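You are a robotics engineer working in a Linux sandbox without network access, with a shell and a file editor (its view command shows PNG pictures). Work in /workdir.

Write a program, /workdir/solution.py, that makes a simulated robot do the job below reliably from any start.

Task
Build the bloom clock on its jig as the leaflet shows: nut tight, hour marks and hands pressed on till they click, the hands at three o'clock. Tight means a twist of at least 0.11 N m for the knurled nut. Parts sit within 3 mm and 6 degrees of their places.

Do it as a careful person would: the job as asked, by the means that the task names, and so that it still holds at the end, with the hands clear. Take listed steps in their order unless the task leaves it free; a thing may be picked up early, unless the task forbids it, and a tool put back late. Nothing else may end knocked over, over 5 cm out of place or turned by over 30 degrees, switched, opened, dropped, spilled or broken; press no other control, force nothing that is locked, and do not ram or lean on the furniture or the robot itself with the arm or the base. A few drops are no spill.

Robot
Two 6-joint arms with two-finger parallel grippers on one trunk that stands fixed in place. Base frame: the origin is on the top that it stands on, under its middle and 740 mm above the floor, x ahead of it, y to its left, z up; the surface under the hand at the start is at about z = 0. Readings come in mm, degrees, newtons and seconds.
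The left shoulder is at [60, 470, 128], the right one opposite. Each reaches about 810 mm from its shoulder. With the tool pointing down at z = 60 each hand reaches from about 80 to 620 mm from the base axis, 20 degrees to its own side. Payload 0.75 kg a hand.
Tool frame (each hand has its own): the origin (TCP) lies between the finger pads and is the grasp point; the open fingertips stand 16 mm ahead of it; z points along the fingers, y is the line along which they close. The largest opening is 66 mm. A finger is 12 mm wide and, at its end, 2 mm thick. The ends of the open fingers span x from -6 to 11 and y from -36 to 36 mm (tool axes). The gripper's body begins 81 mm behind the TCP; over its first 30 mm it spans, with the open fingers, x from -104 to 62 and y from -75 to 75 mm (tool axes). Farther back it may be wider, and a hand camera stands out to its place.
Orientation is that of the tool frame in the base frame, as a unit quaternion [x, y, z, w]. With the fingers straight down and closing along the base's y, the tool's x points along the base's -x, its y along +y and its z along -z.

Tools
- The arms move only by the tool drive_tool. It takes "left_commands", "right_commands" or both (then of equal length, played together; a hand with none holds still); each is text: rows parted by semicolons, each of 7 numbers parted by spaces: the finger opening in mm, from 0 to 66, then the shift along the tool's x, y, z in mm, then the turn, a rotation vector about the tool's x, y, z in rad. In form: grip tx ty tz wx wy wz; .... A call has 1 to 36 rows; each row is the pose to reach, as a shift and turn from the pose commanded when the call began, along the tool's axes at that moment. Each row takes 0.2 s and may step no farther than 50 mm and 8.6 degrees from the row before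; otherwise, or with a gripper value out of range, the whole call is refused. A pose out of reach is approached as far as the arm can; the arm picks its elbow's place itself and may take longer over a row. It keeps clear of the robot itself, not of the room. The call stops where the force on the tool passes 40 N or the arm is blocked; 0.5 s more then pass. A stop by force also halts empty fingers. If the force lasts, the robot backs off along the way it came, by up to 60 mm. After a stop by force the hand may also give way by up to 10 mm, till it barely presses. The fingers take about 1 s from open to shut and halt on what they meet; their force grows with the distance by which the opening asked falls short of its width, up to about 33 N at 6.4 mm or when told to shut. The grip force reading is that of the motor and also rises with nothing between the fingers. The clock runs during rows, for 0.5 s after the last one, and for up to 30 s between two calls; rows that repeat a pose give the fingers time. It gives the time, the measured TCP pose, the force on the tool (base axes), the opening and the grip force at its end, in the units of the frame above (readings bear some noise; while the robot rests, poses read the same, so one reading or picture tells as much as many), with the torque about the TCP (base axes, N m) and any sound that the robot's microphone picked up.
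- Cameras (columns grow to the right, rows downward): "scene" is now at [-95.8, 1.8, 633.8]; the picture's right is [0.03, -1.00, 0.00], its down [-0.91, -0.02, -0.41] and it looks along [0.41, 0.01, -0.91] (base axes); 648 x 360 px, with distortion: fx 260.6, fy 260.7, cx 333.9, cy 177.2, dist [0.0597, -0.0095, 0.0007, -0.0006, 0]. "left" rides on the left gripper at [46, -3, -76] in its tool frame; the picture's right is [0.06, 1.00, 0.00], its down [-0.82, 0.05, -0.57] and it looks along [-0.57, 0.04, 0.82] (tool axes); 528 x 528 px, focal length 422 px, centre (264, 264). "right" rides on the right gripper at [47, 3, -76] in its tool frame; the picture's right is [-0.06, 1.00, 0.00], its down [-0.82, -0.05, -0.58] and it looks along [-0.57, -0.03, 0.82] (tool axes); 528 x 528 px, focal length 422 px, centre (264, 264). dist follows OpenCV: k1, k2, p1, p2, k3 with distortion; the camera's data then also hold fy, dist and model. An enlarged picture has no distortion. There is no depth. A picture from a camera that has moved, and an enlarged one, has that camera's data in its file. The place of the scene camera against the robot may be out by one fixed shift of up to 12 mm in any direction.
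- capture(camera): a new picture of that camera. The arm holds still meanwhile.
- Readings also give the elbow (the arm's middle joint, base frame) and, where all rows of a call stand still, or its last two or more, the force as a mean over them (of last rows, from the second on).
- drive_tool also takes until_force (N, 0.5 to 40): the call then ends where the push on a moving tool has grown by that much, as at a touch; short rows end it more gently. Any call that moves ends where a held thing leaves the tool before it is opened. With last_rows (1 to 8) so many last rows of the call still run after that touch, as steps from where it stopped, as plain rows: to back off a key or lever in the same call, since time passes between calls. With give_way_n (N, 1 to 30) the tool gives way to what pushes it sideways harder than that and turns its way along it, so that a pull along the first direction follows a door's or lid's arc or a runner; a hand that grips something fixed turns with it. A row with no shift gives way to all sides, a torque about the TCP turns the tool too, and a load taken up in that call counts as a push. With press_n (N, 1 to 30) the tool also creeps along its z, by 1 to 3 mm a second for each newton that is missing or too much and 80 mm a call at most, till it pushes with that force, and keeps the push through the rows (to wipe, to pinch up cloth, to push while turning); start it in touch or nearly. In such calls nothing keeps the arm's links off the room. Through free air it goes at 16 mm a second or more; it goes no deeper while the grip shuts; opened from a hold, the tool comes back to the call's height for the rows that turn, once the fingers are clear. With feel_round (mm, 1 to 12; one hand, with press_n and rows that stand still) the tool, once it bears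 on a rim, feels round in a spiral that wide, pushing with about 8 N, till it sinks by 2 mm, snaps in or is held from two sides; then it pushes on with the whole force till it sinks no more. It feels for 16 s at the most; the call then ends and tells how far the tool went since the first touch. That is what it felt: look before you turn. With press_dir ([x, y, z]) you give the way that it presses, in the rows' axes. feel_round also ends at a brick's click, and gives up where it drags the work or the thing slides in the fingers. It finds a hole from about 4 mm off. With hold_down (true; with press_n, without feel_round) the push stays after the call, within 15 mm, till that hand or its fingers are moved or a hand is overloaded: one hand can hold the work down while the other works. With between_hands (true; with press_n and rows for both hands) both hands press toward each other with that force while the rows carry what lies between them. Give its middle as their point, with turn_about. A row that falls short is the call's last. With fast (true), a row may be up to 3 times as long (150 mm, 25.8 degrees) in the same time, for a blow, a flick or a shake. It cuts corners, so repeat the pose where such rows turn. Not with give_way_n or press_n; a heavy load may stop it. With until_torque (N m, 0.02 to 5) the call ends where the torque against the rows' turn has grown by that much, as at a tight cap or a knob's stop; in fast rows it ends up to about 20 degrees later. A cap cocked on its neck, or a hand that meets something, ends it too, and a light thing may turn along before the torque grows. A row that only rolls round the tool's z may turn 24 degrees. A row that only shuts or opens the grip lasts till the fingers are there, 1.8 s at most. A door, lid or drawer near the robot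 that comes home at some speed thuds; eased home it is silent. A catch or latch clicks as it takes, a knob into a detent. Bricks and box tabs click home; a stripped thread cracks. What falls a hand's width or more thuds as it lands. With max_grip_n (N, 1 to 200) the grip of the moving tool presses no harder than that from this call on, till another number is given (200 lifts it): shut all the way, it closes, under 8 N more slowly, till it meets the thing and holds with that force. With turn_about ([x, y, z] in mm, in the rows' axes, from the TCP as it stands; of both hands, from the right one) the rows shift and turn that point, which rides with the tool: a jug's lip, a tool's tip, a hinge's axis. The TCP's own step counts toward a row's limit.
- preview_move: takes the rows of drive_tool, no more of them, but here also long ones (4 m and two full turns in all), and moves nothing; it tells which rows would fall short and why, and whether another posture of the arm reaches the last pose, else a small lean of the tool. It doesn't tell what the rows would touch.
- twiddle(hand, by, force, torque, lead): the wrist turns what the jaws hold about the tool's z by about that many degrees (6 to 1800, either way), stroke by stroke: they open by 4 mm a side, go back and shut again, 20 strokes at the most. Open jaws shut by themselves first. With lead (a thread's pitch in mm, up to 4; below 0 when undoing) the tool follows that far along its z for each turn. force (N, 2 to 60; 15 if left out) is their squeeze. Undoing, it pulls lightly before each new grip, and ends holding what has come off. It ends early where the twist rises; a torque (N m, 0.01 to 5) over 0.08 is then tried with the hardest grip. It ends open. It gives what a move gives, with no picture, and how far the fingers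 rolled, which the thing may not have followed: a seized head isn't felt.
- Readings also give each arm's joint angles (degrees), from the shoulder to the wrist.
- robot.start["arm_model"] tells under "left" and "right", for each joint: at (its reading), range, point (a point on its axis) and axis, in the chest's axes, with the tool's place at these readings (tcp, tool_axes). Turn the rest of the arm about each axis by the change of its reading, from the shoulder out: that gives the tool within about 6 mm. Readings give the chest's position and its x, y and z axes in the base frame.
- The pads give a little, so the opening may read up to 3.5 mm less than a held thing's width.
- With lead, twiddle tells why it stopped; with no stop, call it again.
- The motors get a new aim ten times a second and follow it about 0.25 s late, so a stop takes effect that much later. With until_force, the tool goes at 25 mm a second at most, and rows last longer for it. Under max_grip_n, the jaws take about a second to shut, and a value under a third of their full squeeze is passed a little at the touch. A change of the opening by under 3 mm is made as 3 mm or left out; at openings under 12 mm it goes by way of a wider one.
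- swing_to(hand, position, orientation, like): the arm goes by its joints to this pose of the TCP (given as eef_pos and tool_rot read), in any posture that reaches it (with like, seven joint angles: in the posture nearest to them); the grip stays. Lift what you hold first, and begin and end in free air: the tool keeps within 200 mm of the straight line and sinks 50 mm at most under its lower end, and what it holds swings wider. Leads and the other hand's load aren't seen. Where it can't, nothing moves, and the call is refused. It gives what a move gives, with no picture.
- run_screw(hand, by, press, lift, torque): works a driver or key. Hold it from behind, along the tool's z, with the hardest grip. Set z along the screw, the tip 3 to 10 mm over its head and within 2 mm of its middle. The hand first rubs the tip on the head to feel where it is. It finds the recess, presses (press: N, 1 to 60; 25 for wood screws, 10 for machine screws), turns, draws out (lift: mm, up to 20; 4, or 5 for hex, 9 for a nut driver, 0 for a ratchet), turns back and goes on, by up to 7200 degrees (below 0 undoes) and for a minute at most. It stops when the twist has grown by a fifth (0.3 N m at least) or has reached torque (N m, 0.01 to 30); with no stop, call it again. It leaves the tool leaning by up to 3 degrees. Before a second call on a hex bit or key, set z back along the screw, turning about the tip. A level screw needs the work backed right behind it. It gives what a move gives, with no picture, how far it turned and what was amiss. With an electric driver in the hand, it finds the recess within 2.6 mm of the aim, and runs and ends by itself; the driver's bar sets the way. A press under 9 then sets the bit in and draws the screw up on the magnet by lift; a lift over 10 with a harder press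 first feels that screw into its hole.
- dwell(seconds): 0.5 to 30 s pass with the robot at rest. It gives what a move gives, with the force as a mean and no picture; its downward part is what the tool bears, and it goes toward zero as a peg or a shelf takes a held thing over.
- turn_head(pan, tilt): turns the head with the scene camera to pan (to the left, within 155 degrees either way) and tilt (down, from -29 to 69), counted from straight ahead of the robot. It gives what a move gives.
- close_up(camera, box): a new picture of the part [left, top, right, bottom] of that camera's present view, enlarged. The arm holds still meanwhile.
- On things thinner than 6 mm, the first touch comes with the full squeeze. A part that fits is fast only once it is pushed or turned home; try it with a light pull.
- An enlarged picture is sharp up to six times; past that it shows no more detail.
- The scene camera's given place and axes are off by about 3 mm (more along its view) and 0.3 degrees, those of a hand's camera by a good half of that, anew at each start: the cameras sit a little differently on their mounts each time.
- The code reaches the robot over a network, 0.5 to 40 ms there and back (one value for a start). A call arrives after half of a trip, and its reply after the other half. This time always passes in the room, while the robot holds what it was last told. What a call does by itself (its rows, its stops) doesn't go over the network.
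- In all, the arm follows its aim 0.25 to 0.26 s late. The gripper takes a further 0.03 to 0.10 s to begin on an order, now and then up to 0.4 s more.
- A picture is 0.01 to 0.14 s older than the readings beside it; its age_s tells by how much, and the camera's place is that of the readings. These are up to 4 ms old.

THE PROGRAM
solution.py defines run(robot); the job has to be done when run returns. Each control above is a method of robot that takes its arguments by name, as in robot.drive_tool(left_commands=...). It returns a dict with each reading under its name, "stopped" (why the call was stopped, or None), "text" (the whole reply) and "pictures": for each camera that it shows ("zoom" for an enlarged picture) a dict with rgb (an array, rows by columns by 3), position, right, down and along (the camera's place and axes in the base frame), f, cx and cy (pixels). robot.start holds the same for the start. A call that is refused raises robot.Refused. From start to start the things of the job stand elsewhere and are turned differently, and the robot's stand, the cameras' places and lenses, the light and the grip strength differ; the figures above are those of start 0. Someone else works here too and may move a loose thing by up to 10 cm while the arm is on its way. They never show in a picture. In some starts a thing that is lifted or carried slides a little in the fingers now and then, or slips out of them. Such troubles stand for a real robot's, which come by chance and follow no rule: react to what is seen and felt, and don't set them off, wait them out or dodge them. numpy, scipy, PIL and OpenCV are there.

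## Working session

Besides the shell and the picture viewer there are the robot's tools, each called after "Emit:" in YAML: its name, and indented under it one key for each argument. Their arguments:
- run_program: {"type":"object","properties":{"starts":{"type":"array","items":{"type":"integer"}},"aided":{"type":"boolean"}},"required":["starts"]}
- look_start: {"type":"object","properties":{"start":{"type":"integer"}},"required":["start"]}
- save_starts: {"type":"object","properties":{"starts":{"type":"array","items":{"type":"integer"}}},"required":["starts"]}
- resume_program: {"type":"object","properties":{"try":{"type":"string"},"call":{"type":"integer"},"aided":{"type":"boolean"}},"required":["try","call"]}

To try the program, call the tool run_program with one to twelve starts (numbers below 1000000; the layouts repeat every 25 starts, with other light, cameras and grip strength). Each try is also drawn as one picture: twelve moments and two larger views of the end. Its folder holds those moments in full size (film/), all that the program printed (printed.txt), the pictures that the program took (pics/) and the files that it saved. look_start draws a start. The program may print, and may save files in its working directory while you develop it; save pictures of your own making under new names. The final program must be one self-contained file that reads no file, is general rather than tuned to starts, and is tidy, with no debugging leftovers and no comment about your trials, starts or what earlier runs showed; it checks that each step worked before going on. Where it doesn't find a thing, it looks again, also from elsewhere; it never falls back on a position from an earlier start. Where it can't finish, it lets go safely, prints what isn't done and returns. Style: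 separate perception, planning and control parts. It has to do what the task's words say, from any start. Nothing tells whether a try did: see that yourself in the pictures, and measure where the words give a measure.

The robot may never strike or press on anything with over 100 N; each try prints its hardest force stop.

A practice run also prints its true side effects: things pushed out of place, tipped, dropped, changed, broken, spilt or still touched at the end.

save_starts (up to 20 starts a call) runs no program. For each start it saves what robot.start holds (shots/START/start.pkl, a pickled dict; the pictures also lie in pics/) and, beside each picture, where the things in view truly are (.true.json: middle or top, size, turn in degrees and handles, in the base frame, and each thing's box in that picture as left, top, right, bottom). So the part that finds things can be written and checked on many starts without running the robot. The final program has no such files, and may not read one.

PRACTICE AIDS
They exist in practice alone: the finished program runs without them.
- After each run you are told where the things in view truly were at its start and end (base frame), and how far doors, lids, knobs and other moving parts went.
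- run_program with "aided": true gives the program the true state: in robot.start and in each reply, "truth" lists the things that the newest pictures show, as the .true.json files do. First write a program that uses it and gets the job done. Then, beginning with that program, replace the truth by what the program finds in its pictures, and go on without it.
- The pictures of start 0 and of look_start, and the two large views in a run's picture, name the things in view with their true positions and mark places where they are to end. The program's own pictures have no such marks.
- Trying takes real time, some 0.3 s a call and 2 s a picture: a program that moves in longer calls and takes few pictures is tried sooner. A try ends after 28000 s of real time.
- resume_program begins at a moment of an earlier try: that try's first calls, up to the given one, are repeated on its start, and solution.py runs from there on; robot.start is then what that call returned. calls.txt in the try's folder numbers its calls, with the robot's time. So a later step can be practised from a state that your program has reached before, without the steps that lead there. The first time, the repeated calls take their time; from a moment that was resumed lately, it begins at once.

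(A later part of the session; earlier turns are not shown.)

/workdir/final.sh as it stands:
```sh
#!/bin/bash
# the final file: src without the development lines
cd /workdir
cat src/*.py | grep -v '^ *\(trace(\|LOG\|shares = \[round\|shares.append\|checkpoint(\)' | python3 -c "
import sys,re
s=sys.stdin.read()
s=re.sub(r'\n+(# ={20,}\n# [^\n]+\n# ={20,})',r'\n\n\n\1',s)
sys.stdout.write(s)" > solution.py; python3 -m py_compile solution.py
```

Emit:
run_program:
  starts: [109,116]

```text
start 109: the program ran to its end; ended at 518 s after 384 calls; force stops 0; side effects: none; picture: runs/064_start109/film.png
truly, at the start (base frame, mm): clock movement middle [134.0, -60.0, 25.0], turned 35.0 degrees; rubber washer middle [353.0, -357.0, 23.0], turned -90.0 degrees; painted clock face middle [315.0, 171.0, 48.0], turned -77.0 degrees; knurled nut middle [135.0, -235.0, 5.0], turned -95.0 degrees; large hour mark middle [258.0, -182.0, 7.0], turned -128.0 degrees; small hour mark middle [152.0, -139.0, 7.0], turned 19.0 degrees; large hour mark middle [515.0, -250.0, 7.0], turned 154.0 degrees; large hour mark middle [465.0, -245.0, 7.0], turned -47.0 degrees; large hour mark middle [448.0, -317.0, 7.0], turned -161.0 degrees; hour hand middle [213.0, -356.0, 4.0], turned -68.0 degrees; minute hand middle [298.0, -427.0, 4.0], turned 151.0 degrees; oak frame strip middle [312.0, 463.0, 11.0], turned -179.0 degrees; oak frame strip middle [308.0, 515.0, 11.0], turned 0.0 degrees; oak frame strip middle [308.0, 411.0, 11.0], turned -1.0 degrees; oak frame strip middle [312.0, 359.0, 11.0], turned 180.0 degrees; pin holder middle [353.0, -283.0, 13.0], turned -90.0 degrees
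truly, at the end (base frame, mm): clock movement middle [308.0, -60.0, 65.0], turned -1.0 degrees; painted clock face middle [308.0, -59.0, 62.0], turned -91.0 degrees; knurled nut middle [308.0, -60.0, 69.0], turned -116.0 degrees; large hour mark middle [258.0, -182.0, 7.0], turned -128.0 degrees; small hour mark middle [152.0, -139.0, 7.0], turned 19.0 degrees; small hour mark middle [359.0, -154.0, 7.0], turned -152.0 degrees; large hour mark middle [515.0, -250.0, 7.0], turned 154.0 degrees; small hour mark middle [317.0, -283.0, 14.0], turned -90.0 degrees; small hour mark middle [317.0, -319.0, 14.0], turned -90.0 degrees; large hour mark middle [465.0, -245.0, 7.0], turned -47.0 degrees; small hour mark middle [353.0, -211.0, 14.0], turned -90.0 degrees; small hour mark middle [432.0, -193.0, 7.0], turned 95.0 degrees; large hour mark middle [448.0, -317.0, 7.0], turned -161.0 degrees; small hour mark middle [353.0, -283.0, 14.0], turned -90.0 degrees; small hour mark middle [353.0, -319.0, 14.0], turned -90.0 degrees; hour hand middle [213.0, -356.0, 4.0], turned -68.0 degrees
done

start 116: the program ran to its end; ended at 551 s after 419 calls; force stops 0; side effects: none; picture: runs/064_start116/film.png
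truly, at the start (base frame, mm): clock movement middle [470.0, -237.0, 25.0], turned -165.0 degrees; rubber washer middle [357.0, -359.0, 23.0], turned -91.0 degrees; painted clock face middle [278.0, 109.0, 48.0], turned -62.0 degrees; knurled nut middle [112.0, -159.0, 5.0], turned -77.0 degrees; large hour mark middle [402.0, -185.0, 8.0], turned 176.0 degrees; small hour mark middle [323.0, -248.0, 14.0], turned -91.0 degrees; large hour mark middle [395.0, -250.0, 14.0], turned -91.0 degrees; small hour mark middle [221.0, -149.0, 7.0], turned -107.0 degrees; small hour mark middle [214.0, -209.0, 7.0], turned 90.0 degrees; large hour mark middle [394.0, -286.0, 14.0], turned -91.0 degrees; small hour mark middle [360.0, -213.0, 14.0], turned -91.0 degrees; small hour mark middle [290.0, -276.0, 6.0], turned -91.0 degrees; large hour mark middle [394.0, -322.0, 14.0], turned -91.0 degrees; small hour mark middle [358.0, -285.0, 14.0], turned -91.0 degrees; small hour mark middle [264.0, -263.0, 7.0], turned -100.0 degrees; hour hand middle [151.0, -228.0, 4.0], turned -67.0 degrees
truly, at the end (base frame, mm): clock movement middle [308.0, -60.0, 65.0], turned 179.0 degrees; painted clock face middle [308.0, -60.0, 62.0], turned -92.0 degrees; knurled nut middle [308.0, -60.0, 69.0], turned -105.0 degrees; large hour mark middle [402.0, -185.0, 8.0], turned 176.0 degrees; small hour mark middle [350.0, -158.0, 7.0], turned 154.0 degrees; small hour mark middle [323.0, -248.0, 14.0], turned -91.0 degrees; large hour mark middle [395.0, -250.0, 14.0], turned -91.0 degrees; small hour mark middle [221.0, -149.0, 7.0], turned -107.0 degrees; small hour mark middle [214.0, -209.0, 7.0], turned 90.0 degrees; large hour mark middle [394.0, -286.0, 14.0], turned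 -91.0 degrees; small hour mark middle [360.0, -213.0, 14.0], turned -91.0 degrees; small hour mark middle [290.0, -276.0, 6.0], turned -91.0 degrees; large hour mark middle [394.0, -322.0, 14.0], turned -91.0 degrees; small hour mark middle [358.0, -285.0, 14.0], turned -91.0 degrees; small hour mark middle [264.0, -263.0, 7.0], turned -100.0 degrees; hour hand middle [151.0, -228.0, 4.0], turned -67.0 degrees
done
```

```bash
cd /workdir; for s in 109 116; do echo "== $s"; grep "staged\|set back\| met \|twist\|square\|TROUBLE" runs/064_start$s/trace.txt | cut -c1-110; done; ./final.sh; python3 tmp/lint.py; cp solution.py tmp/final_065.py; rm -rf tmp/src_065; cp -r src tmp/src_065; diff tmp/final_061.py solution.py; grep -n "trace\|checkpoint\|open(\|LOG" solution.py
```

```text
== 109
 55 t=348 staged lift
 56 t=350 set back off=[0.3  0.41 1.41]
 57 t=350 met h=4.98
 64 t=396 staged lift
 65 t=398 set back off=[ 0.09 -0.1  -0.05]
 66 t=398 met h=3.42
 73 t=466 square yaw=0.06
 78 t=503 met h=-0.19
 79 t=504 twist q=-51.64 tq=[ 0.15 -0.26  0.04]
 80 t=506 twist q=-51.49 tq=[ 0.2  -0.23  0.21]
 81 t=507 twist q=-51.33 tq=[ 0.23 -0.29  0.19]
 82 t=508 twist q=-50.84 tq=[ 0.24 -0.24  0.28]
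 83 t=517 square yaw=-0.67
== 116
 61 t=377 staged lift
 62 t=379 set back off=[0.01 0.4  0.02]
 63 t=379 met h=4.95
 70 t=415 staged lift
 71 t=417 set back off=[-0.18 -0.3   0.02]
 72 t=417 met h=3.28
 79 t=485 square yaw=-0.99
 84 t=529 met h=-0.15
 85 t=531 twist q=-31.61 tq=[ 0.22 -0.22  0.08]
 86 t=532 twist q=-30.95 tq=[ 0.05 -0.13  0.11]
 87 t=533 twist q=-30.95 tq=[-0.23  0.01  0.06]
 88 t=534 twist q=-30.55 tq=[-0.17  0.    0.15]
 89 t=535 twist q=-30.15 tq=[ 0.11 -0.08  0.14]
 90 t=536 twist q=-29.74 tq=[ 0.27 -0.22  0.15]
 91 t=537 twist q=-29.74 tq=[ 0.31 -0.25  0.19]
 92 t=539 twist q=-29.0 tq=[0.02 0.12 0.11]
 93 t=540 twist q=-28.84 tq=[ 0.23 -0.14  0.21]
 94 t=541 twist q=-28.75 tq=[ 0.25 -0.2   0.26]
 95 t=550 square yaw=-1.64
unused top ['run']
unused attrs set()
finger_outline unused ['frame']  
move unused [] UNDEFINED ['SQUEEZE']
long []
blank3 []
[]
2535c2535
<         begun = arm.joints[5]
---
>         place, (*stance, begun) = arm.tool[:3, 3], arm.joints
2539a2540,2542
>             # A hand that gives way after a stop takes the clock along, which then has to be set back.
>             if np.linalg.norm(arm.tool[:3, 3] - place) > 2.5:
>                 arm.follow([np.r_[stance, arm.joints[5]]], 3)
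```

Emit:
run_program:
  starts: [119,120,121,122,123,124,125,126,127,128,129,130]

```text
start 119: the program ran to its end; ended at 4375 s after 2808 calls; force stops 0; side effects: none; picture: runs/065_start119/film.png
truly, at the start (base frame, mm): clock movement middle [148.0, -87.0, 25.0], turned -32.0 degrees; rubber washer middle [353.0, -357.0, 23.0], turned -90.0 degrees; painted clock face middle [224.0, 201.0, 48.0], turned -112.0 degrees; knurled nut middle [169.0, -217.0, 5.0], turned -167.0 degrees; large hour mark middle [389.0, -211.0, 14.0], turned -90.0 degrees; small hour mark middle [317.0, -211.0, 14.0], turned -90.0 degrees; small hour mark middle [474.0, -84.0, 7.0], turned -80.0 degrees; large hour mark middle [389.0, -247.0, 14.0], turned -90.0 degrees; small hour mark middle [317.0, -283.0, 14.0], turned -90.0 degrees; small hour mark middle [222.0, -219.0, 7.0], turned 60.0 degrees; large hour mark middle [389.0, -283.0, 14.0], turned -90.0 degrees; small hour mark middle [425.0, -121.0, 7.0], turned -91.0 degrees; small hour mark middle [321.0, -162.0, 7.0], turned -162.0 degrees; large hour mark middle [441.0, -313.0, 7.0], turned -24.0 degrees; small hour mark middle [197.0, -306.0, 7.0], turned -89.0 degrees; small hour mark middle [260.0, -344.0, 6.0], turned -63.0 degrees
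truly, at the end (base frame, mm): clock movement middle [308.0, -60.0, 65.0], turned -144.0 degrees; painted clock face middle [307.0, -60.0, 62.0], turned -106.0 degrees; knurled nut middle [308.0, -60.0, 69.0], turned 44.0 degrees; large hour mark middle [389.0, -211.0, 14.0], turned -90.0 degrees; small hour mark middle [317.0, -211.0, 14.0], turned -90.0 degrees; large hour mark middle [389.0, -247.0, 14.0], turned -90.0 degrees; small hour mark middle [317.0, -283.0, 14.0], turned -90.0 degrees; small hour mark middle [222.0, -219.0, 7.0], turned 60.0 degrees; large hour mark middle [389.0, -283.0, 14.0], turned -90.0 degrees; small hour mark middle [321.0, -162.0, 7.0], turned -162.0 degrees; large hour mark middle [441.0, -313.0, 7.0], turned -24.0 degrees; small hour mark middle [197.0, -306.0, 7.0], turned -89.0 degrees; small hour mark middle [260.0, -344.0, 6.0], turned -63.0 degrees; hour hand middle [297.0, -416.0, 4.0], turned -138.0 degrees; minute hand middle [206.0, -383.0, 4.0], turned 140.0 degrees; oak frame strip middle [312.0, 359.0, 11.0], turned 180.0 degrees
screwing the nut down: the nut does not come down
screwing the nut down: the nut does not come down
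screwing the nut down: the nut does not come down
tightening the nut: the face can't be fixed square
tightening the nut: the face can't be fixed square
tightening the nut: the face can't be fixed square
tightening the nut: the face can't be fixed square
tightening the nut: the face can't be fixed square
tightening the nut: the face can't be fixed square
tightening the nut: the face can't be fixed square
tightening the nut: the face can't be fixed square
Not done: tightening the nut, measuring the face, large mark 1, large mark 2, large mark 3, large mark 4, small mark 1, small mark 2, small mark 3, small mark 4, small mark 5, small mark 6, small mark 7, small mark 8, hour hand, minute hand, looking the clock over

start 120: the program ran to its end; ended at 1405 s after 1193 calls; force stops 0; side effects: none; picture: runs/065_start120/film.png
truly, at the start (base frame, mm): clock movement middle [160.0, -237.0, 25.0], turned -79.0 degrees; rubber washer middle [403.0, -357.0, 23.0], turned -90.0 degrees; painted clock face middle [311.0, 179.0, 48.0], turned -93.0 degrees; knurled nut middle [206.0, -152.0, 5.0], turned -165.0 degrees; large hour mark middle [480.0, -101.0, 7.0], turned 16.0 degrees; small hour mark middle [294.0, -201.0, 7.0], turned 175.0 degrees; small hour mark middle [367.0, -247.0, 14.0], turned -90.0 degrees; large hour mark middle [439.0, -247.0, 14.0], turned -90.0 degrees; small hour mark middle [367.0, -283.0, 14.0], turned -90.0 degrees; small hour mark middle [367.0, -319.0, 14.0], turned -90.0 degrees; large hour mark middle [546.0, -295.0, 7.0], turned 48.0 degrees; small hour mark middle [405.0, -170.0, 7.0], turned -153.0 degrees; large hour mark middle [500.0, -309.0, 7.0], turned 19.0 degrees; small hour mark middle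 [403.0, -283.0, 14.0], turned -90.0 degrees; small hour mark middle [472.0, -326.0, 6.0], turned -97.0 degrees; hour hand middle [179.0, -328.0, 4.0], turned -21.0 degrees
truly, at the end (base frame, mm): painted clock face middle [358.0, -60.0, 62.0], turned -91.0 degrees; knurled nut middle [358.0, -60.0, 69.0], turned 176.0 degrees; large hour mark middle [359.0, 14.0, 67.0], turned 90.0 degrees; small hour mark middle [322.0, 4.0, 67.0], turned -127.0 degrees; small hour mark middle [422.0, -98.0, 67.0], turned -46.0 degrees; large hour mark middle [284.0, -59.0, 67.0], turned -61.0 degrees; small hour mark middle [394.0, -125.0, 67.0], turned -77.0 degrees; small hour mark middle [294.0, -96.0, 67.0], turned -61.0 degrees; large hour mark middle [357.0, -134.0, 67.0], turned 77.0 degrees; small hour mark middle [423.0, -24.0, 67.0], turned -29.0 degrees; small hour mark middle [295.0, -22.0, 67.0], turned 161.0 degrees; large hour mark middle [432.0, -61.0, 67.0], turned 2.0 degrees; small hour mark middle [320.0, -124.0, 67.0], turned -61.0 degrees; small hour mark middle [396.0, 3.0, 67.0], turned -58.0 degrees; hour hand middle [358.0, -80.0, 79.0], turned -90.0 degrees; minute hand middle [387.0, -60.0, 87.0], turned -90.0 degrees
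The clock is built.

start 121: the program ran to its end; ended at 1206 s after 1002 calls; force stops 0; side effects: none; picture: runs/065_start121/film.png
truly, at the start (base frame, mm): clock movement middle [120.0, -124.0, 25.0], turned 122.0 degrees; rubber washer middle [353.0, -357.0, 23.0], turned -90.0 degrees; painted clock face middle [292.0, 134.0, 48.0], turned -90.0 degrees; knurled nut middle [122.0, -241.0, 5.0], turned 144.0 degrees; large hour mark middle [417.0, -198.0, 8.0], turned -1.0 degrees; small hour mark middle [317.0, -211.0, 14.0], turned -90.0 degrees; small hour mark middle [277.0, -280.0, 7.0], turned 43.0 degrees; large hour mark middle [261.0, -216.0, 7.0], turned 20.0 degrees; small hour mark middle [238.0, -369.0, 7.0], turned -99.0 degrees; small hour mark middle [317.0, -319.0, 14.0], turned -90.0 degrees; large hour mark middle [417.0, -144.0, 7.0], turned 117.0 degrees; small hour mark middle [324.0, -161.0, 7.0], turned -128.0 degrees; small hour mark middle [353.0, -247.0, 14.0], turned -90.0 degrees; large hour mark middle [389.0, -319.0, 14.0], turned -90.0 degrees; small hour mark middle [318.0, -283.0, 14.0], turned -137.0 degrees; hour hand middle [224.0, -317.0, 4.0], turned -146.0 degrees
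truly, at the end (base frame, mm): painted clock face middle [309.0, -61.0, 62.0], turned -91.0 degrees; knurled nut middle [309.0, -60.0, 69.0], turned 127.0 degrees; large hour mark middle [310.0, 13.0, 67.0], turned 76.0 degrees; small hour mark middle [244.0, -97.0, 67.0], turned -75.0 degrees; small hour mark middle [245.0, -23.0, 67.0], turned 88.0 degrees; large hour mark middle [235.0, -59.0, 67.0], turned 36.0 degrees; small hour mark middle [273.0, 4.0, 67.0], turned -69.0 degrees; small hour mark middle [345.0, -125.0, 67.0], turned -76.0 degrees; large hour mark middle [383.0, -62.0, 67.0], turned 176.0 degrees; small hour mark middle [347.0, 3.0, 67.0], turned -48.0 degrees; small hour mark middle [271.0, -124.0, 67.0], turned -60.0 degrees; large hour mark middle [308.0, -135.0, 67.0], turned -61.0 degrees; small hour mark middle [372.0, -98.0, 67.0], turned -125.0 degrees; small hour mark middle [373.0, -24.0, 67.0], turned 132.0 degrees; hour hand middle [309.0, -80.0, 79.0], turned -90.0 degrees; minute hand middle [338.0, -60.0, 87.0], turned -90.0 degrees
The clock is built.

start 122: the program ran to its end; ended at 1145 s after 990 calls; force stops 0; side effects: none; picture: runs/065_start122/film.png
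truly, at the start (base frame, mm): clock movement middle [127.0, -196.0, 25.0], turned -140.0 degrees; rubber washer middle [335.0, -376.0, 23.0], turned -90.0 degrees; painted clock face middle [390.0, 168.0, 48.0], turned -97.0 degrees; knurled nut middle [206.0, -165.0, 5.0], turned 142.0 degrees; large hour mark middle [416.0, -174.0, 7.0], turned -36.0 degrees; small hour mark middle [298.0, -230.0, 14.0], turned -90.0 degrees; small hour mark middle [298.0, -266.0, 14.0], turned -90.0 degrees; large hour mark middle [496.0, -122.0, 7.0], turned -117.0 degrees; small hour mark middle [298.0, -302.0, 14.0], turned -90.0 degrees; small hour mark middle [298.0, -338.0, 14.0], turned -90.0 degrees; large hour mark middle [370.0, -302.0, 14.0], turned -90.0 degrees; large hour mark middle [547.0, -312.0, 7.0], turned -14.0 degrees; hour hand middle [98.0, -296.0, 4.0], turned -144.0 degrees; minute hand middle [359.0, -420.0, 4.0], turned -90.0 degrees; oak frame strip middle [312.0, 463.0, 11.0], turned -179.0 degrees; oak frame strip middle [308.0, 515.0, 11.0], turned 0.0 degrees
truly, at the end (base frame, mm): painted clock face middle [308.0, -61.0, 62.0], turned -90.0 degrees; knurled nut middle [308.0, -61.0, 69.0], turned 136.0 degrees; large hour mark middle [234.0, -61.0, 67.0], turned -20.0 degrees; small hour mark middle [271.0, 3.0, 67.0], turned -119.0 degrees; small hour mark middle [244.0, -24.0, 67.0], turned -59.0 degrees; large hour mark middle [308.0, 13.0, 67.0], turned -102.0 degrees; small hour mark middle [272.0, -125.0, 67.0], turned -60.0 degrees; small hour mark middle [372.0, -23.0, 67.0], turned -119.0 degrees; large hour mark middle [309.0, -135.0, 67.0], turned -59.0 degrees; small hour mark middle [373.0, -97.0, 67.0], turned 99.0 degrees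; small hour mark middle [346.0, -124.0, 67.0], turned -142.0 degrees; large hour mark middle [382.0, -60.0, 67.0], turned -44.0 degrees; small hour mark middle [244.0, -98.0, 67.0], turned -63.0 degrees; small hour mark middle [345.0, 4.0, 67.0], turned 3.0 degrees; hour hand middle [308.0, -81.0, 79.0], turned -90.0 degrees; minute hand middle [338.0, -61.0, 87.0], turned -90.0 degrees
The clock is built.

start 123: the program ran to its end; ended at 1253 s after 1023 calls; force stops 0; side effects: none; picture: runs/065_start123/film.png
truly, at the start (base frame, mm): clock movement middle [162.0, -142.0, 25.0], turned 5.0 degrees; rubber washer middle [408.0, -421.0, 23.0], turned -95.0 degrees; painted clock face middle [307.0, 114.0, 48.0], turned -99.0 degrees; knurled nut middle [279.0, -262.0, 5.0], turned 157.0 degrees; large hour mark middle [444.0, -215.0, 7.0], turned 172.0 degrees; small hour mark middle [409.0, -219.0, 7.0], turned -94.0 degrees; small hour mark middle [283.0, -214.0, 7.0], turned -117.0 degrees; large hour mark middle [453.0, -314.0, 14.0], turned -95.0 degrees; small hour mark middle [247.0, -335.0, 7.0], turned 100.0 degrees; small hour mark middle [154.0, -302.0, 7.0], turned 71.0 degrees; large hour mark middle [450.0, -350.0, 14.0], turned -95.0 degrees; small hour mark middle [230.0, -125.0, 7.0], turned 33.0 degrees; small hour mark middle [237.0, -245.0, 7.0], turned -93.0 degrees; large hour mark middle [447.0, -386.0, 14.0], turned -95.0 degrees; small hour mark middle [222.0, -206.0, 7.0], turned 17.0 degrees; small hour mark middle [411.0, -383.0, 14.0], turned -95.0 degrees
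truly, at the end (base frame, mm): painted clock face middle [358.0, -111.0, 62.0], turned -91.0 degrees; knurled nut middle [357.0, -111.0, 69.0], turned 139.0 degrees; large hour mark middle [359.0, -37.0, 67.0], turned -84.0 degrees; small hour mark middle [423.0, -75.0, 67.0], turned -152.0 degrees; small hour mark middle [396.0, -47.0, 67.0], turned -140.0 degrees; large hour mark middle [357.0, -185.0, 67.0], turned -66.0 degrees; small hour mark middle [320.0, -174.0, 67.0], turned 117.0 degrees; small hour mark middle [394.0, -175.0, 67.0], turned 54.0 degrees; large hour mark middle [284.0, -110.0, 67.0], turned -66.0 degrees; small hour mark middle [322.0, -46.0, 67.0], turned 89.0 degrees; small hour mark middle [293.0, -147.0, 67.0], turned -84.0 degrees; large hour mark middle [432.0, -112.0, 67.0], turned -37.0 degrees; small hour mark middle [422.0, -149.0, 67.0], turned 3.0 degrees; small hour mark middle [294.0, -73.0, 67.0], turned -49.0 degrees; hour hand middle [357.0, -131.0, 79.0], turned -91.0 degrees; minute hand middle [387.0, -111.0, 87.0], turned -91.0 degrees
small mark 5: the small mark is no longer where it was
minute hand: an arm was stopped: stopped in row 32 (right hand): the held thing left the tool; the commanded pose is now the measured one
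The clock is built.

start 124: the program ran to its end; ended at 1093 s after 901 calls; force stops 0; side effects: none; picture: runs/065_start124/film.png
truly, at the start (base frame, mm): clock movement middle [256.0, -379.0, 25.0], turned 157.0 degrees; rubber washer middle [403.0, -407.0, 23.0], turned -90.0 degrees; painted clock face middle [425.0, 76.0, 48.0], turned -109.0 degrees; knurled nut middle [251.0, -262.0, 5.0], turned -180.0 degrees; large hour mark middle [496.0, -266.0, 7.0], turned -151.0 degrees; small hour mark middle [263.0, -190.0, 7.0], turned -93.0 degrees; small hour mark middle [216.0, -162.0, 7.0], turned -103.0 degrees; large hour mark middle [502.0, -210.0, 7.0], turned -11.0 degrees; small hour mark middle [367.0, -333.0, 14.0], turned -90.0 degrees; small hour mark middle [367.0, -369.0, 14.0], turned -90.0 degrees; large hour mark middle [540.0, -224.0, 7.0], turned -171.0 degrees; small hour mark middle [385.0, -212.0, 6.0], turned 6.0 degrees; small hour mark middle [479.0, -58.0, 7.0], turned 6.0 degrees; large hour mark middle [439.0, -369.0, 14.0], turned -90.0 degrees; small hour mark middle [403.0, -333.0, 14.0], turned -90.0 degrees; small hour mark middle [211.0, -313.0, 7.0], turned -98.0 degrees
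truly, at the end (base frame, mm): painted clock face middle [359.0, -110.0, 62.0], turned -90.0 degrees; knurled nut middle [359.0, -110.0, 69.0], turned 174.0 degrees; large hour mark middle [359.0, -36.0, 67.0], turned -123.0 degrees; small hour mark middle [422.0, -148.0, 67.0], turned -98.0 degrees; small hour mark middle [294.0, -147.0, 67.0], turned -105.0 degrees; large hour mark middle [433.0, -111.0, 67.0], turned 6.0 degrees; small hour mark middle [395.0, -175.0, 67.0], turned -76.0 degrees; small hour mark middle [321.0, -174.0, 67.0], turned -59.0 degrees; large hour mark middle [285.0, -110.0, 67.0], turned -142.0 degrees; small hour mark middle [396.0, -46.0, 67.0], turned -7.0 degrees; small hour mark middle [423.0, -74.0, 67.0], turned 14.0 degrees; large hour mark middle [358.0, -184.0, 67.0], turned -60.0 degrees; small hour mark middle [295.0, -73.0, 67.0], turned -46.0 degrees; small hour mark middle [322.0, -46.0, 67.0], turned -84.0 degrees; hour hand middle [358.0, -130.0, 79.0], turned -91.0 degrees; minute hand middle [388.0, -110.0, 87.0], turned -90.0 degrees
The clock is built.

start 125: the program ran to its end; ended at 1299 s after 1084 calls; force stops 0; side effects: none; picture: runs/065_start125/film.png
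truly, at the start (base frame, mm): clock movement middle [197.0, -165.0, 25.0], turned 7.0 degrees; rubber washer middle [353.0, -357.0, 23.0], turned -90.0 degrees; painted clock face middle [250.0, 177.0, 48.0], turned -124.0 degrees; knurled nut middle [252.0, -284.0, 5.0], turned -14.0 degrees; large hour mark middle [427.0, -141.0, 7.0], turned -92.0 degrees; small hour mark middle [310.0, -161.0, 7.0], turned 172.0 degrees; large hour mark middle [454.0, -228.0, 7.0], turned -1.0 degrees; small hour mark middle [317.0, -283.0, 14.0], turned -90.0 degrees; small hour mark middle [269.0, -338.0, 7.0], turned -66.0 degrees; large hour mark middle [494.0, -352.0, 7.0], turned 22.0 degrees; small hour mark middle [272.0, -184.0, 7.0], turned 124.0 degrees; small hour mark middle [353.0, -247.0, 14.0], turned -90.0 degrees; large hour mark middle [389.0, -319.0, 14.0], turned -90.0 degrees; small hour mark middle [353.0, -283.0, 14.0], turned -90.0 degrees; small hour mark middle [466.0, -282.0, 7.0], turned -144.0 degrees; hour hand middle [148.0, -296.0, 4.0], turned 35.0 degrees
truly, at the end (base frame, mm): painted clock face middle [308.0, -60.0, 62.0], turned -91.0 degrees; knurled nut middle [308.0, -60.0, 69.0], turned -3.0 degrees; large hour mark middle [309.0, 14.0, 67.0], turned -107.0 degrees; small hour mark middle [346.0, 4.0, 67.0], turned 23.0 degrees; small hour mark middle [372.0, -23.0, 67.0], turned 147.0 degrees; large hour mark middle [382.0, -61.0, 67.0], turned 14.0 degrees; small hour mark middle [344.0, -124.0, 67.0], turned -76.0 degrees; small hour mark middle [272.0, 5.0, 67.0], turned -111.0 degrees; large hour mark middle [234.0, -58.0, 67.0], turned 94.0 degrees; small hour mark middle [371.0, -97.0, 67.0], turned 106.0 degrees;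 small hour mark middle [270.0, -123.0, 67.0], turned -75.0 degrees; large hour mark middle [307.0, -134.0, 67.0], turned -62.0 degrees; small hour mark middle [243.0, -96.0, 67.0], turned -61.0 degrees; small hour mark middle [244.0, -22.0, 67.0], turned -129.0 degrees; hour hand middle [308.0, -80.0, 79.0], turned -89.0 degrees; minute hand middle [337.0, -60.0, 87.0], turned -90.0 degrees
The clock is built.

start 126: the program ran to its end; ended at 1120 s after 939 calls; force stops 0; side effects: none; picture: runs/065_start126/film.png
truly, at the start (base frame, mm): clock movement middle [36.0, -197.0, 25.0], turned -160.0 degrees; rubber washer middle [353.0, -357.0, 23.0], turned -90.0 degrees; painted clock face middle [205.0, 142.0, 48.0], turned -56.0 degrees; knurled nut middle [173.0, -243.0, 5.0], turned 27.0 degrees; large hour mark middle [447.0, -119.0, 7.0], turned -62.0 degrees; small hour mark middle [262.0, -184.0, 7.0], turned -146.0 degrees; small hour mark middle [317.0, -247.0, 14.0], turned -90.0 degrees; large hour mark middle [445.0, -179.0, 7.0], turned -120.0 degrees; small hour mark middle [317.0, -283.0, 14.0], turned -90.0 degrees; small hour mark middle [317.0, -319.0, 14.0], turned -90.0 degrees; large hour mark middle [460.0, -295.0, 7.0], turned 121.0 degrees; small hour mark middle [465.0, -82.0, 7.0], turned -26.0 degrees; small hour mark middle [455.0, -257.0, 7.0], turned 30.0 degrees; large hour mark middle [562.0, -337.0, 7.0], turned -180.0 degrees; small hour mark middle [353.0, -283.0, 14.0], turned -90.0 degrees; small hour mark middle [463.0, -350.0, 7.0], turned 152.0 degrees
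truly, at the end (base frame, mm): painted clock face middle [308.0, -60.0, 62.0], turned -90.0 degrees; knurled nut middle [308.0, -60.0, 69.0], turned 14.0 degrees; large hour mark middle [382.0, -60.0, 67.0], turned -46.0 degrees; small hour mark middle [372.0, -23.0, 67.0], turned 166.0 degrees; small hour mark middle [244.0, -23.0, 67.0], turned -61.0 degrees; large hour mark middle [308.0, 14.0, 67.0], turned -90.0 degrees; small hour mark middle [244.0, -97.0, 67.0], turned -62.0 degrees; small hour mark middle [372.0, -97.0, 67.0], turned -76.0 degrees; large hour mark middle [234.0, -60.0, 67.0], turned 166.0 degrees; small hour mark middle [345.0, 4.0, 67.0], turned -14.0 degrees; small hour mark middle [271.0, 4.0, 67.0], turned 57.0 degrees; large hour mark middle [308.0, -134.0, 67.0], turned -15.0 degrees; small hour mark middle [271.0, -124.0, 67.0], turned -60.0 degrees; small hour mark middle [345.0, -124.0, 67.0], turned -179.0 degrees; hour hand middle [308.0, -80.0, 79.0], turned -91.0 degrees; minute hand middle [338.0, -60.0, 87.0], turned -91.0 degrees
The clock is built.

start 127: the program ran to its end; ended at 1273 s after 1073 calls; force stops 0; side effects: none; picture: runs/065_start127/film.png
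truly, at the start (base frame, mm): clock movement middle [414.0, 36.0, 25.0], turned -70.0 degrees; rubber washer middle [353.0, -357.0, 23.0], turned -90.0 degrees; painted clock face middle [304.0, 209.0, 48.0], turned -69.0 degrees; knurled nut middle [92.0, -225.0, 5.0], turned -154.0 degrees; large hour mark middle [405.0, -166.0, 7.0], turned 31.0 degrees; small hour mark middle [317.0, -247.0, 14.0], turned -90.0 degrees; large hour mark middle [389.0, -247.0, 14.0], turned -90.0 degrees; large hour mark middle [389.0, -283.0, 14.0], turned -90.0 degrees; small hour mark middle [268.0, -261.0, 7.0], turned -171.0 degrees; large hour mark middle [459.0, -382.0, 7.0], turned -31.0 degrees; small hour mark middle [353.0, -283.0, 14.0], turned -90.0 degrees; small hour mark middle [285.0, -294.0, 6.0], turned -92.0 degrees; hour hand middle [173.0, -245.0, 4.0], turned 41.0 degrees; minute hand middle [250.0, -468.0, 4.0], turned 113.0 degrees; oak frame strip middle [312.0, 463.0, 11.0], turned -179.0 degrees; oak frame strip middle [308.0, 515.0, 11.0], turned 0.0 degrees
truly, at the end (base frame, mm): painted clock face middle [309.0, -59.0, 62.0], turned -90.0 degrees; knurled nut middle [308.0, -60.0, 69.0], turned -167.0 degrees; large hour mark middle [309.0, 15.0, 67.0], turned 46.0 degrees; small hour mark middle [245.0, -22.0, 67.0], turned -85.0 degrees; small hour mark middle [244.0, -96.0, 67.0], turned -79.0 degrees; large hour mark middle [308.0, -133.0, 67.0], turned -76.0 degrees; small hour mark middle [272.0, 5.0, 67.0], turned -97.0 degrees; small hour mark middle [373.0, -97.0, 67.0], turned -151.0 degrees; large hour mark middle [235.0, -59.0, 67.0], turned -60.0 degrees; small hour mark middle [373.0, -23.0, 67.0], turned -172.0 degrees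; small hour mark middle [346.0, 5.0, 67.0], turned 104.0 degrees; large hour mark middle [383.0, -60.0, 67.0], turned 29.0 degrees; small hour mark middle [271.0, -123.0, 67.0], turned -61.0 degrees; small hour mark middle [345.0, -124.0, 67.0], turned -107.0 degrees; hour hand middle [308.0, -80.0, 79.0], turned -90.0 degrees; minute hand middle [337.0, -60.0, 87.0], turned -90.0 degrees
The clock is built.

start 128: the program ran to its end; ended at 1123 s after 975 calls; force stops 0; side effects: none; picture: runs/065_start128/film.png
truly, at the start (base frame, mm): clock movement middle [188.0, -145.0, 25.0], turned -64.0 degrees; rubber washer middle [403.0, -357.0, 23.0], turned -90.0 degrees; painted clock face middle [311.0, 137.0, 48.0], turned -78.0 degrees; knurled nut middle [170.0, -266.0, 5.0], turned 155.0 degrees; large hour mark middle [484.0, -268.0, 7.0], turned -4.0 degrees; small hour mark middle [367.0, -247.0, 14.0], turned -90.0 degrees; large hour mark middle [439.0, -247.0, 14.0], turned -90.0 degrees; small hour mark middle [242.0, -225.0, 7.0], turned -179.0 degrees; small hour mark middle [289.0, -257.0, 7.0], turned -180.0 degrees; large hour mark middle [485.0, -361.0, 7.0], turned 96.0 degrees; small hour mark middle [471.0, -104.0, 7.0], turned -47.0 degrees; small hour mark middle [403.0, -247.0, 14.0], turned -90.0 degrees; large hour mark middle [439.0, -319.0, 14.0], turned -90.0 degrees; small hour mark middle [320.0, -194.0, 7.0], turned 43.0 degrees; small hour mark middle [403.0, -319.0, 14.0], turned -90.0 degrees; hour hand middle [211.0, -318.0, 4.0], turned -35.0 degrees
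truly, at the end (base frame, mm): painted clock face middle [357.0, -60.0, 62.0], turned -89.0 degrees; knurled nut middle [357.0, -60.0, 69.0], turned 132.0 degrees; large hour mark middle [356.0, 14.0, 67.0], turned 71.0 degrees; small hour mark middle [421.0, -22.0, 67.0], turned 51.0 degrees; small hour mark middle [321.0, -124.0, 67.0], turned -60.0 degrees; large hour mark middle [431.0, -59.0, 67.0], turned -33.0 degrees; small hour mark middle [292.0, -24.0, 67.0], turned -179.0 degrees; small hour mark middle [421.0, -96.0, 67.0], turned 120.0 degrees; large hour mark middle [358.0, -134.0, 67.0], turned 126.0 degrees; small hour mark middle [319.0, 4.0, 67.0], turned -108.0 degrees; small hour mark middle [395.0, -124.0, 67.0], turned -75.0 degrees; large hour mark middle [283.0, -61.0, 67.0], turned -45.0 degrees; small hour mark middle [393.0, 4.0, 67.0], turned -3.0 degrees; small hour mark middle [293.0, -98.0, 67.0], turned -60.0 degrees; hour hand middle [358.0, -80.0, 79.0], turned -90.0 degrees; minute hand middle [387.0, -61.0, 87.0], turned -90.0 degrees
The clock is built.

start 129: the program ran to its end; ended at 1120 s after 946 calls; force stops 0; side effects: none; picture: runs/065_start129/film.png
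truly, at the start (base frame, mm): clock movement middle [434.0, -3.0, 25.0], turned -58.0 degrees; rubber washer middle [392.0, -377.0, 23.0], turned -99.0 degrees; painted clock face middle [362.0, 171.0, 48.0], turned -94.0 degrees; knurled nut middle [188.0, -179.0, 5.0], turned -18.0 degrees; large hour mark middle [417.0, -175.0, 7.0], turned -107.0 degrees; small hour mark middle [233.0, -129.0, 7.0], turned -157.0 degrees; small hour mark middle [313.0, -171.0, 6.0], turned 9.0 degrees; large hour mark middle [444.0, -274.0, 14.0], turned -99.0 degrees; small hour mark middle [273.0, -236.0, 7.0], turned 1.0 degrees; small hour mark middle [362.0, -334.0, 14.0], turned -99.0 degrees; large hour mark middle [438.0, -309.0, 14.0], turned -99.0 degrees; small hour mark middle [186.0, -115.0, 7.0], turned 118.0 degrees; small hour mark middle [408.0, -268.0, 14.0], turned -99.0 degrees; large hour mark middle [433.0, -345.0, 14.0], turned -99.0 degrees; small hour mark middle [301.0, -294.0, 7.0], turned -27.0 degrees; small hour mark middle [185.0, -218.0, 7.0], turned 64.0 degrees
truly, at the end (base frame, mm): painted clock face middle [309.0, -60.0, 62.0], turned -90.0 degrees; knurled nut middle [308.0, -60.0, 69.0], turned -20.0 degrees; large hour mark middle [309.0, 14.0, 67.0], turned -93.0 degrees; small hour mark middle [373.0, -23.0, 67.0], turned -145.0 degrees; small hour mark middle [346.0, 4.0, 67.0], turned -137.0 degrees; large hour mark middle [383.0, -61.0, 67.0], turned -70.0 degrees; small hour mark middle [372.0, -97.0, 67.0], turned 13.0 degrees; small hour mark middle [245.0, -23.0, 67.0], turned -53.0 degrees; large hour mark middle [235.0, -60.0, 67.0], turned -54.0 degrees; small hour mark middle [272.0, 4.0, 67.0], turned 157.0 degrees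; small hour mark middle [271.0, -124.0, 67.0], turned -70.0 degrees; large hour mark middle [308.0, -134.0, 67.0], turned -69.0 degrees; small hour mark middle [244.0, -97.0, 67.0], turned -14.0 degrees; small hour mark middle [345.0, -124.0, 67.0], turned 65.0 degrees; hour hand middle [308.0, -80.0, 79.0], turned -91.0 degrees; minute hand middle [338.0, -61.0, 87.0], turned -90.0 degrees
The clock is built.

start 130: the program ran to its end; ended at 1141 s after 1008 calls; force stops 0; side effects: none; picture: runs/065_start130/film.png
truly, at the start (base frame, mm): clock movement middle [207.0, -222.0, 25.0], turned 57.0 degrees; rubber washer middle [353.0, -357.0, 23.0], turned -90.0 degrees; painted clock face middle [336.0, 132.0, 48.0], turned -79.0 degrees; knurled nut middle [216.0, -328.0, 5.0], turned -103.0 degrees; large hour mark middle [390.0, -183.0, 8.0], turned 37.0 degrees; large hour mark middle [389.0, -247.0, 14.0], turned -90.0 degrees; small hour mark middle [317.0, -319.0, 14.0], turned -90.0 degrees; large hour mark middle [440.0, -235.0, 7.0], turned -5.0 degrees; small hour mark middle [162.0, -136.0, 7.0], turned 15.0 degrees; large hour mark middle [437.0, -327.0, 7.0], turned -46.0 degrees; small hour mark middle [353.0, -283.0, 14.0], turned -90.0 degrees; small hour mark middle [353.0, -319.0, 14.0], turned -90.0 degrees; hour hand middle [18.0, -290.0, 4.0], turned -149.0 degrees; minute hand middle [293.0, -467.0, 4.0], turned 100.0 degrees; oak frame strip middle [312.0, 463.0, 11.0], turned -179.0 degrees; oak frame strip middle [308.0, 515.0, 11.0], turned 0.0 degrees
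truly, at the end (base frame, mm): painted clock face middle [308.0, -60.0, 62.0], turned -90.0 degrees; knurled nut middle [308.0, -60.0, 69.0], turned -95.0 degrees; large hour mark middle [308.0, 14.0, 67.0], turned 62.0 degrees; small hour mark middle [244.0, -24.0, 67.0], turned -62.0 degrees; small hour mark middle [244.0, -98.0, 67.0], turned 135.0 degrees; large hour mark middle [308.0, -134.0, 67.0], turned -61.0 degrees; small hour mark middle [345.0, 4.0, 67.0], turned 53.0 degrees; small hour mark middle [271.0, 4.0, 67.0], turned -2.0 degrees; large hour mark middle [382.0, -60.0, 67.0], turned -45.0 degrees; small hour mark middle [271.0, -125.0, 67.0], turned -110.0 degrees; small hour mark middle [372.0, -23.0, 67.0], turned 59.0 degrees; large hour mark middle [234.0, -61.0, 67.0], turned 14.0 degrees; small hour mark middle [372.0, -97.0, 67.0], turned -75.0 degrees; small hour mark middle [345.0, -124.0, 67.0], turned -76.0 degrees; hour hand middle [308.0, -80.0, 79.0], turned -90.0 degrees; minute hand middle [338.0, -60.0, 87.0], turned -90.0 degrees
large mark 3: the large mark is no longer where it was
The clock is built.
```

```bash
cd /workdir; awk '$1>=84 && $1<=345 && !($4=="close_up" && p=="close_up"){printf "%s/%d/%s ", $1,$2,substr($4,1,2)} {p=$4}' runs/065_start119/calls.txt | sed 's/\/dr//g' | cut -c1-2200; ls runs/065_start119/film
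```

```text
84/116/cl 99/122 100/122/cl 101/125 102/125/cl 103/139 104/139/ca 105/139/cl 120/145 121/145/cl 122/157 123/157/cl 124/159 125/160 126/161 127/162 128/164 129/166 130/166/cl 131/174 132/175/cl 133/176 134/178 135/179 136/180 137/181 138/182 139/184 140/185 141/186 142/187 143/189 144/189/cl 145/194 146/194/ca 147/194/cl 162/197 163/197/cl 164/199 165/199/cl 166/202 167/203 168/204 169/205 170/206 171/207 172/209 173/211 174/211/cl 175/216 176/216/cl 178/218 179/220 180/221 181/222 182/224 183/228 184/229 185/231 186/232 187/236 188/238 189/238 190/240 191/242 192/242/cl 193/246 194/246/ca 195/246/cl 210/247/ca 211/247/cl 213/253 214/258 215/258/cl 216/260 217/263 218/265 219/268 220/272 221/272/cl 222/274 223/274/cl 224/276 225/276/cl 226/277 227/277/cl 228/279 229/279/cl 230/281 231/281/cl 232/282 233/282/cl 234/285 235/285/cl 236/286 237/286/cl 238/288 239/288/cl 240/290 241/290/cl 242/291 243/291/cl 244/293 245/293/cl 246/296 247/298 248/300 249/302 250/302/cl 251/307 252/312 253/312/ca 254/312/cl 269/313/pr 270/317 271/317/cl 272/320 273/320/cl 274/322 275/324 276/325 277/326 278/328 279/328/cl 280/332 281/332/cl 283/334 284/335 285/337 286/338 287/339 288/341 289/341 290/342 291/345 292/345/cl 293/350 294/351 295/351/cl 296/353 297/354 298/355 299/356 300/365 301/365 302/367 303/370 304/370/cl 305/371 306/372 307/378 308/379 309/380 310/383 311/383/cl 312/385 313/386 314/387 315/388 316/389 317/390 318/397 319/398 320/399 321/402 322/402/cl 323/403 324/405 325/406 326/406 327/414 328/415 329/416 330/419 331/419/cl 332/421 333/422 334/423 335/424 336/425 337/426 338/427 339/428 340/438 341/439 342/440 343/444 344/444/cl 345/445 
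00_0s.png
01_1418s.png
02_2378s.png
03_2790s.png
04_3126s.png
05_3425s.png
06_3643s.png
07_3906s.png
08_4017s.png
09_4118s.png
10_4272s.png
11_4375s.png
```

View /workdir/runs/065_start119/film.png

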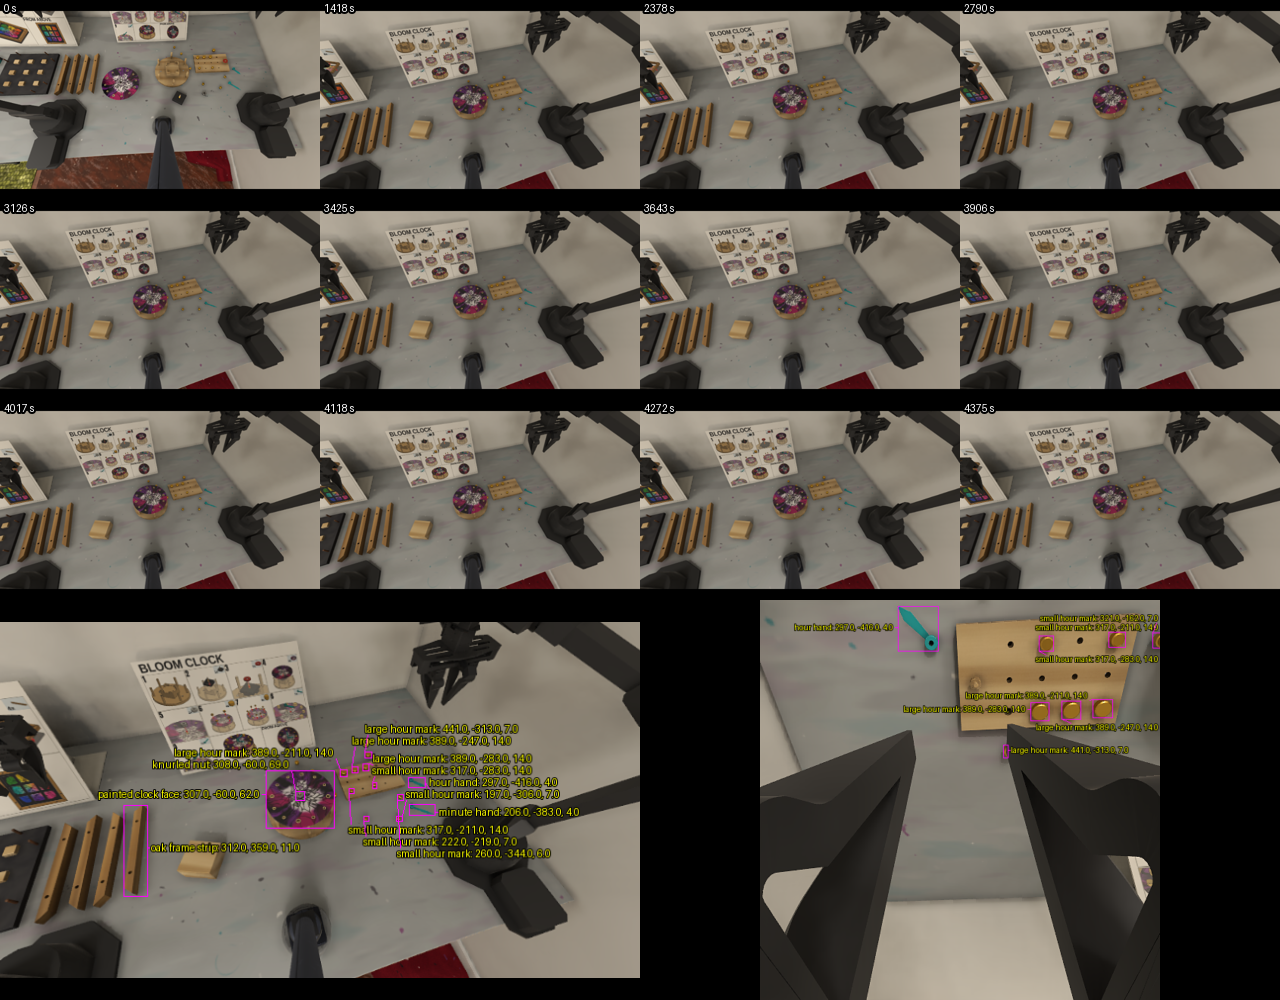

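```bash
cd /workdir; python3 - <<'E'
import cv2,glob,numpy as np
ims=[]
for n in (100,102,121,123,130,132,144,192):
    f=glob.glob(f'/workdir/runs/065_start119/pics/{n:03d}_*.png')[0]
    im=cv2.imread(f); im=(255*(im/255.)**(1/1.5)).astype(np.uint8); im=cv2.resize(im,(330,330),interpolation=cv2.INTER_AREA); cv2.putText(im,str(n),(5,22),0,0.7,(0,0,255),2); ims.append(im)
cv2.imwrite('/workdir/tmp/a.png',np.vstack([np.hstack(ims[i:i+4]) for i in (0,4)]))
E
sed -n '/^def measure_part/,/^def measure_again/p' src/g_close.py | head -90
```

```text
def measure_part(view, guesses, reach, tilt=0.0, held=False):
    """The best of some guesses, fitted to a picture; None if none of them fits."""
    kind, fit = fit_part(view, guesses, reach, tilt, held)
    return Part(kind, fit.frame) if fit.share > 0.6 else None


def measure_lying(view, part):
    """The kind and the fit of a part that was found roughly, if it lies on a level top, be that higher or lower than was thought."""
    kind, fit = fit_part(view, ways_to_lie(part), 16 if part.kind == "movement" else 10)
    turns = (0, 0, 0 if kind in ROUND else 3) if abs(fit.frame[2, 2]) > 0.97 else (4, 4, 0)
    free = fit_outline([view], outline_of(kind), fit.frame, (8, 8, 8, *turns))
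    LOG.append(("free", round(fit.share, 2), round(free.share, 2), round(free.frame[2, 3] - fit.frame[2, 3], 1)))
    on_other_top = abs(free.frame[2, 3] - fit.frame[2, 3]) > 2.5 and free.frame[2, 3] > -1.5
    return kind, free if kind != "movement" and on_other_top and free.share > max(fit.share, 0.8) else fit


def crossing(eyes, points):
    """Where the lines from some eyes through some points come nearest to each other."""
    across = [np.eye(3) - np.outer(ray, ray) for ray in unit(np.subtract(points, eyes))]
    return np.linalg.solve(sum(across), sum(matrix @ eye for matrix, eye in zip(across, eyes)))


def measure_fallen(views, part):
    """The kind and the fit of a part that lies or leans in any way, from two pictures."""
    def sought(view, guess):
        return search_outline(view, outline_of(guess.kind), guess.frame, 16, 1.1)

    def fitted(kind, found):
        outline, spreads = outline_of(kind), np.array([4, 4, 4, 12, 12, 12 * (kind not in ROUND)])
        frame = pose(crossing([view.eye for view in views], [fit.frame[:3, 3] for fit in found]), found[0].frame[:3, :3])
        frame = fit_outline(views, outline, frame, spreads, (3, 2, 1.2, 0.8)).frame
        return Fit(frame, *np.mean([fit_outline([view], outline, frame, spreads / 8)[1:] for view in views], 0))

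    first = sorted(((sought(views[0], guess), guess) for guess in ways_to_fall(part)), key=lambda item: -item[0].share)
    both = [(guess.kind, [fit, sought(views[1], guess)]) for fit, guess in first[:150]]
    both.sort(key=lambda item: -sum(fit.share for fit in item[1]))
    fits = [(kind, fitted(kind, found)) for kind, found in both[:16]]
    LOG[:] = [(round(f.share, 2), k[:2], round(angle_between(f.frame[:3, 2], UP))) for k, f in fits]
    return max(fits, key=lambda item: item[1].share)


def measure_on_rim(views, part):
    """The kind and the fit of a nut that stands on its rim; before the painting, that can't be told."""
    floor = corners_of(part)[:, 2].min()
    guesses = [resting(part.kind, middle_of(part), floor, rot_z(way) @ rot_y(90)) for way in range(0, 360, 10)]
    fits = [fit_part(view, guesses, 12)[1] for view in views if floor < NEST_FLOOR]
    return part.kind, max(fits, key=lambda fit: fit.share, default=Fit(part.frame, 0.0, 0))


def measure_loose(views, part):
    """How a part that was found roughly lies; None if that is not plain from one picture, or not made out in two."""
    kind, fit = max((measure_lying(view, part) for view in views), key=lambda item: item[1].share)
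    if fit.share < 0.84 and len(views) > 1:
        other_kind, other = (measure_on_rim if part.kind == "nut" else measure_fallen)(views, part)
        if other.share > fit.share + 0.08:
            kind, fit = other_kind, other
    return levelled(Part(kind, fit.frame)) if fit.share > (0.68 if len(views) > 1 else 0.84) else None


def measure_cap(view, mark):
    """An upright mark, as it is seen by its top alone; None if it is not there."""
    outline = partial(cap_outline, mark.kind)
    frame, share, _ = fit_outline([view], outline, search_outline(view, outline, mark.frame, 4).frame, (1, 1, 1, 0, 0, 0))
    top = view.project(apply(frame, circle(3, height_of(mark.kind))))
    golden = view.sample(gold_mask(view).astype(np.float32), top[None]).mean()
    LOG[:] = [share, golden]
    return Part(mark.kind, frame) if share > 0.8 and golden > 0.5 else None


def measure_again(view, part):Traceback (most recent call last):
  File "<stdin>", line 4, in <module>
IndexError: list index out of range
```

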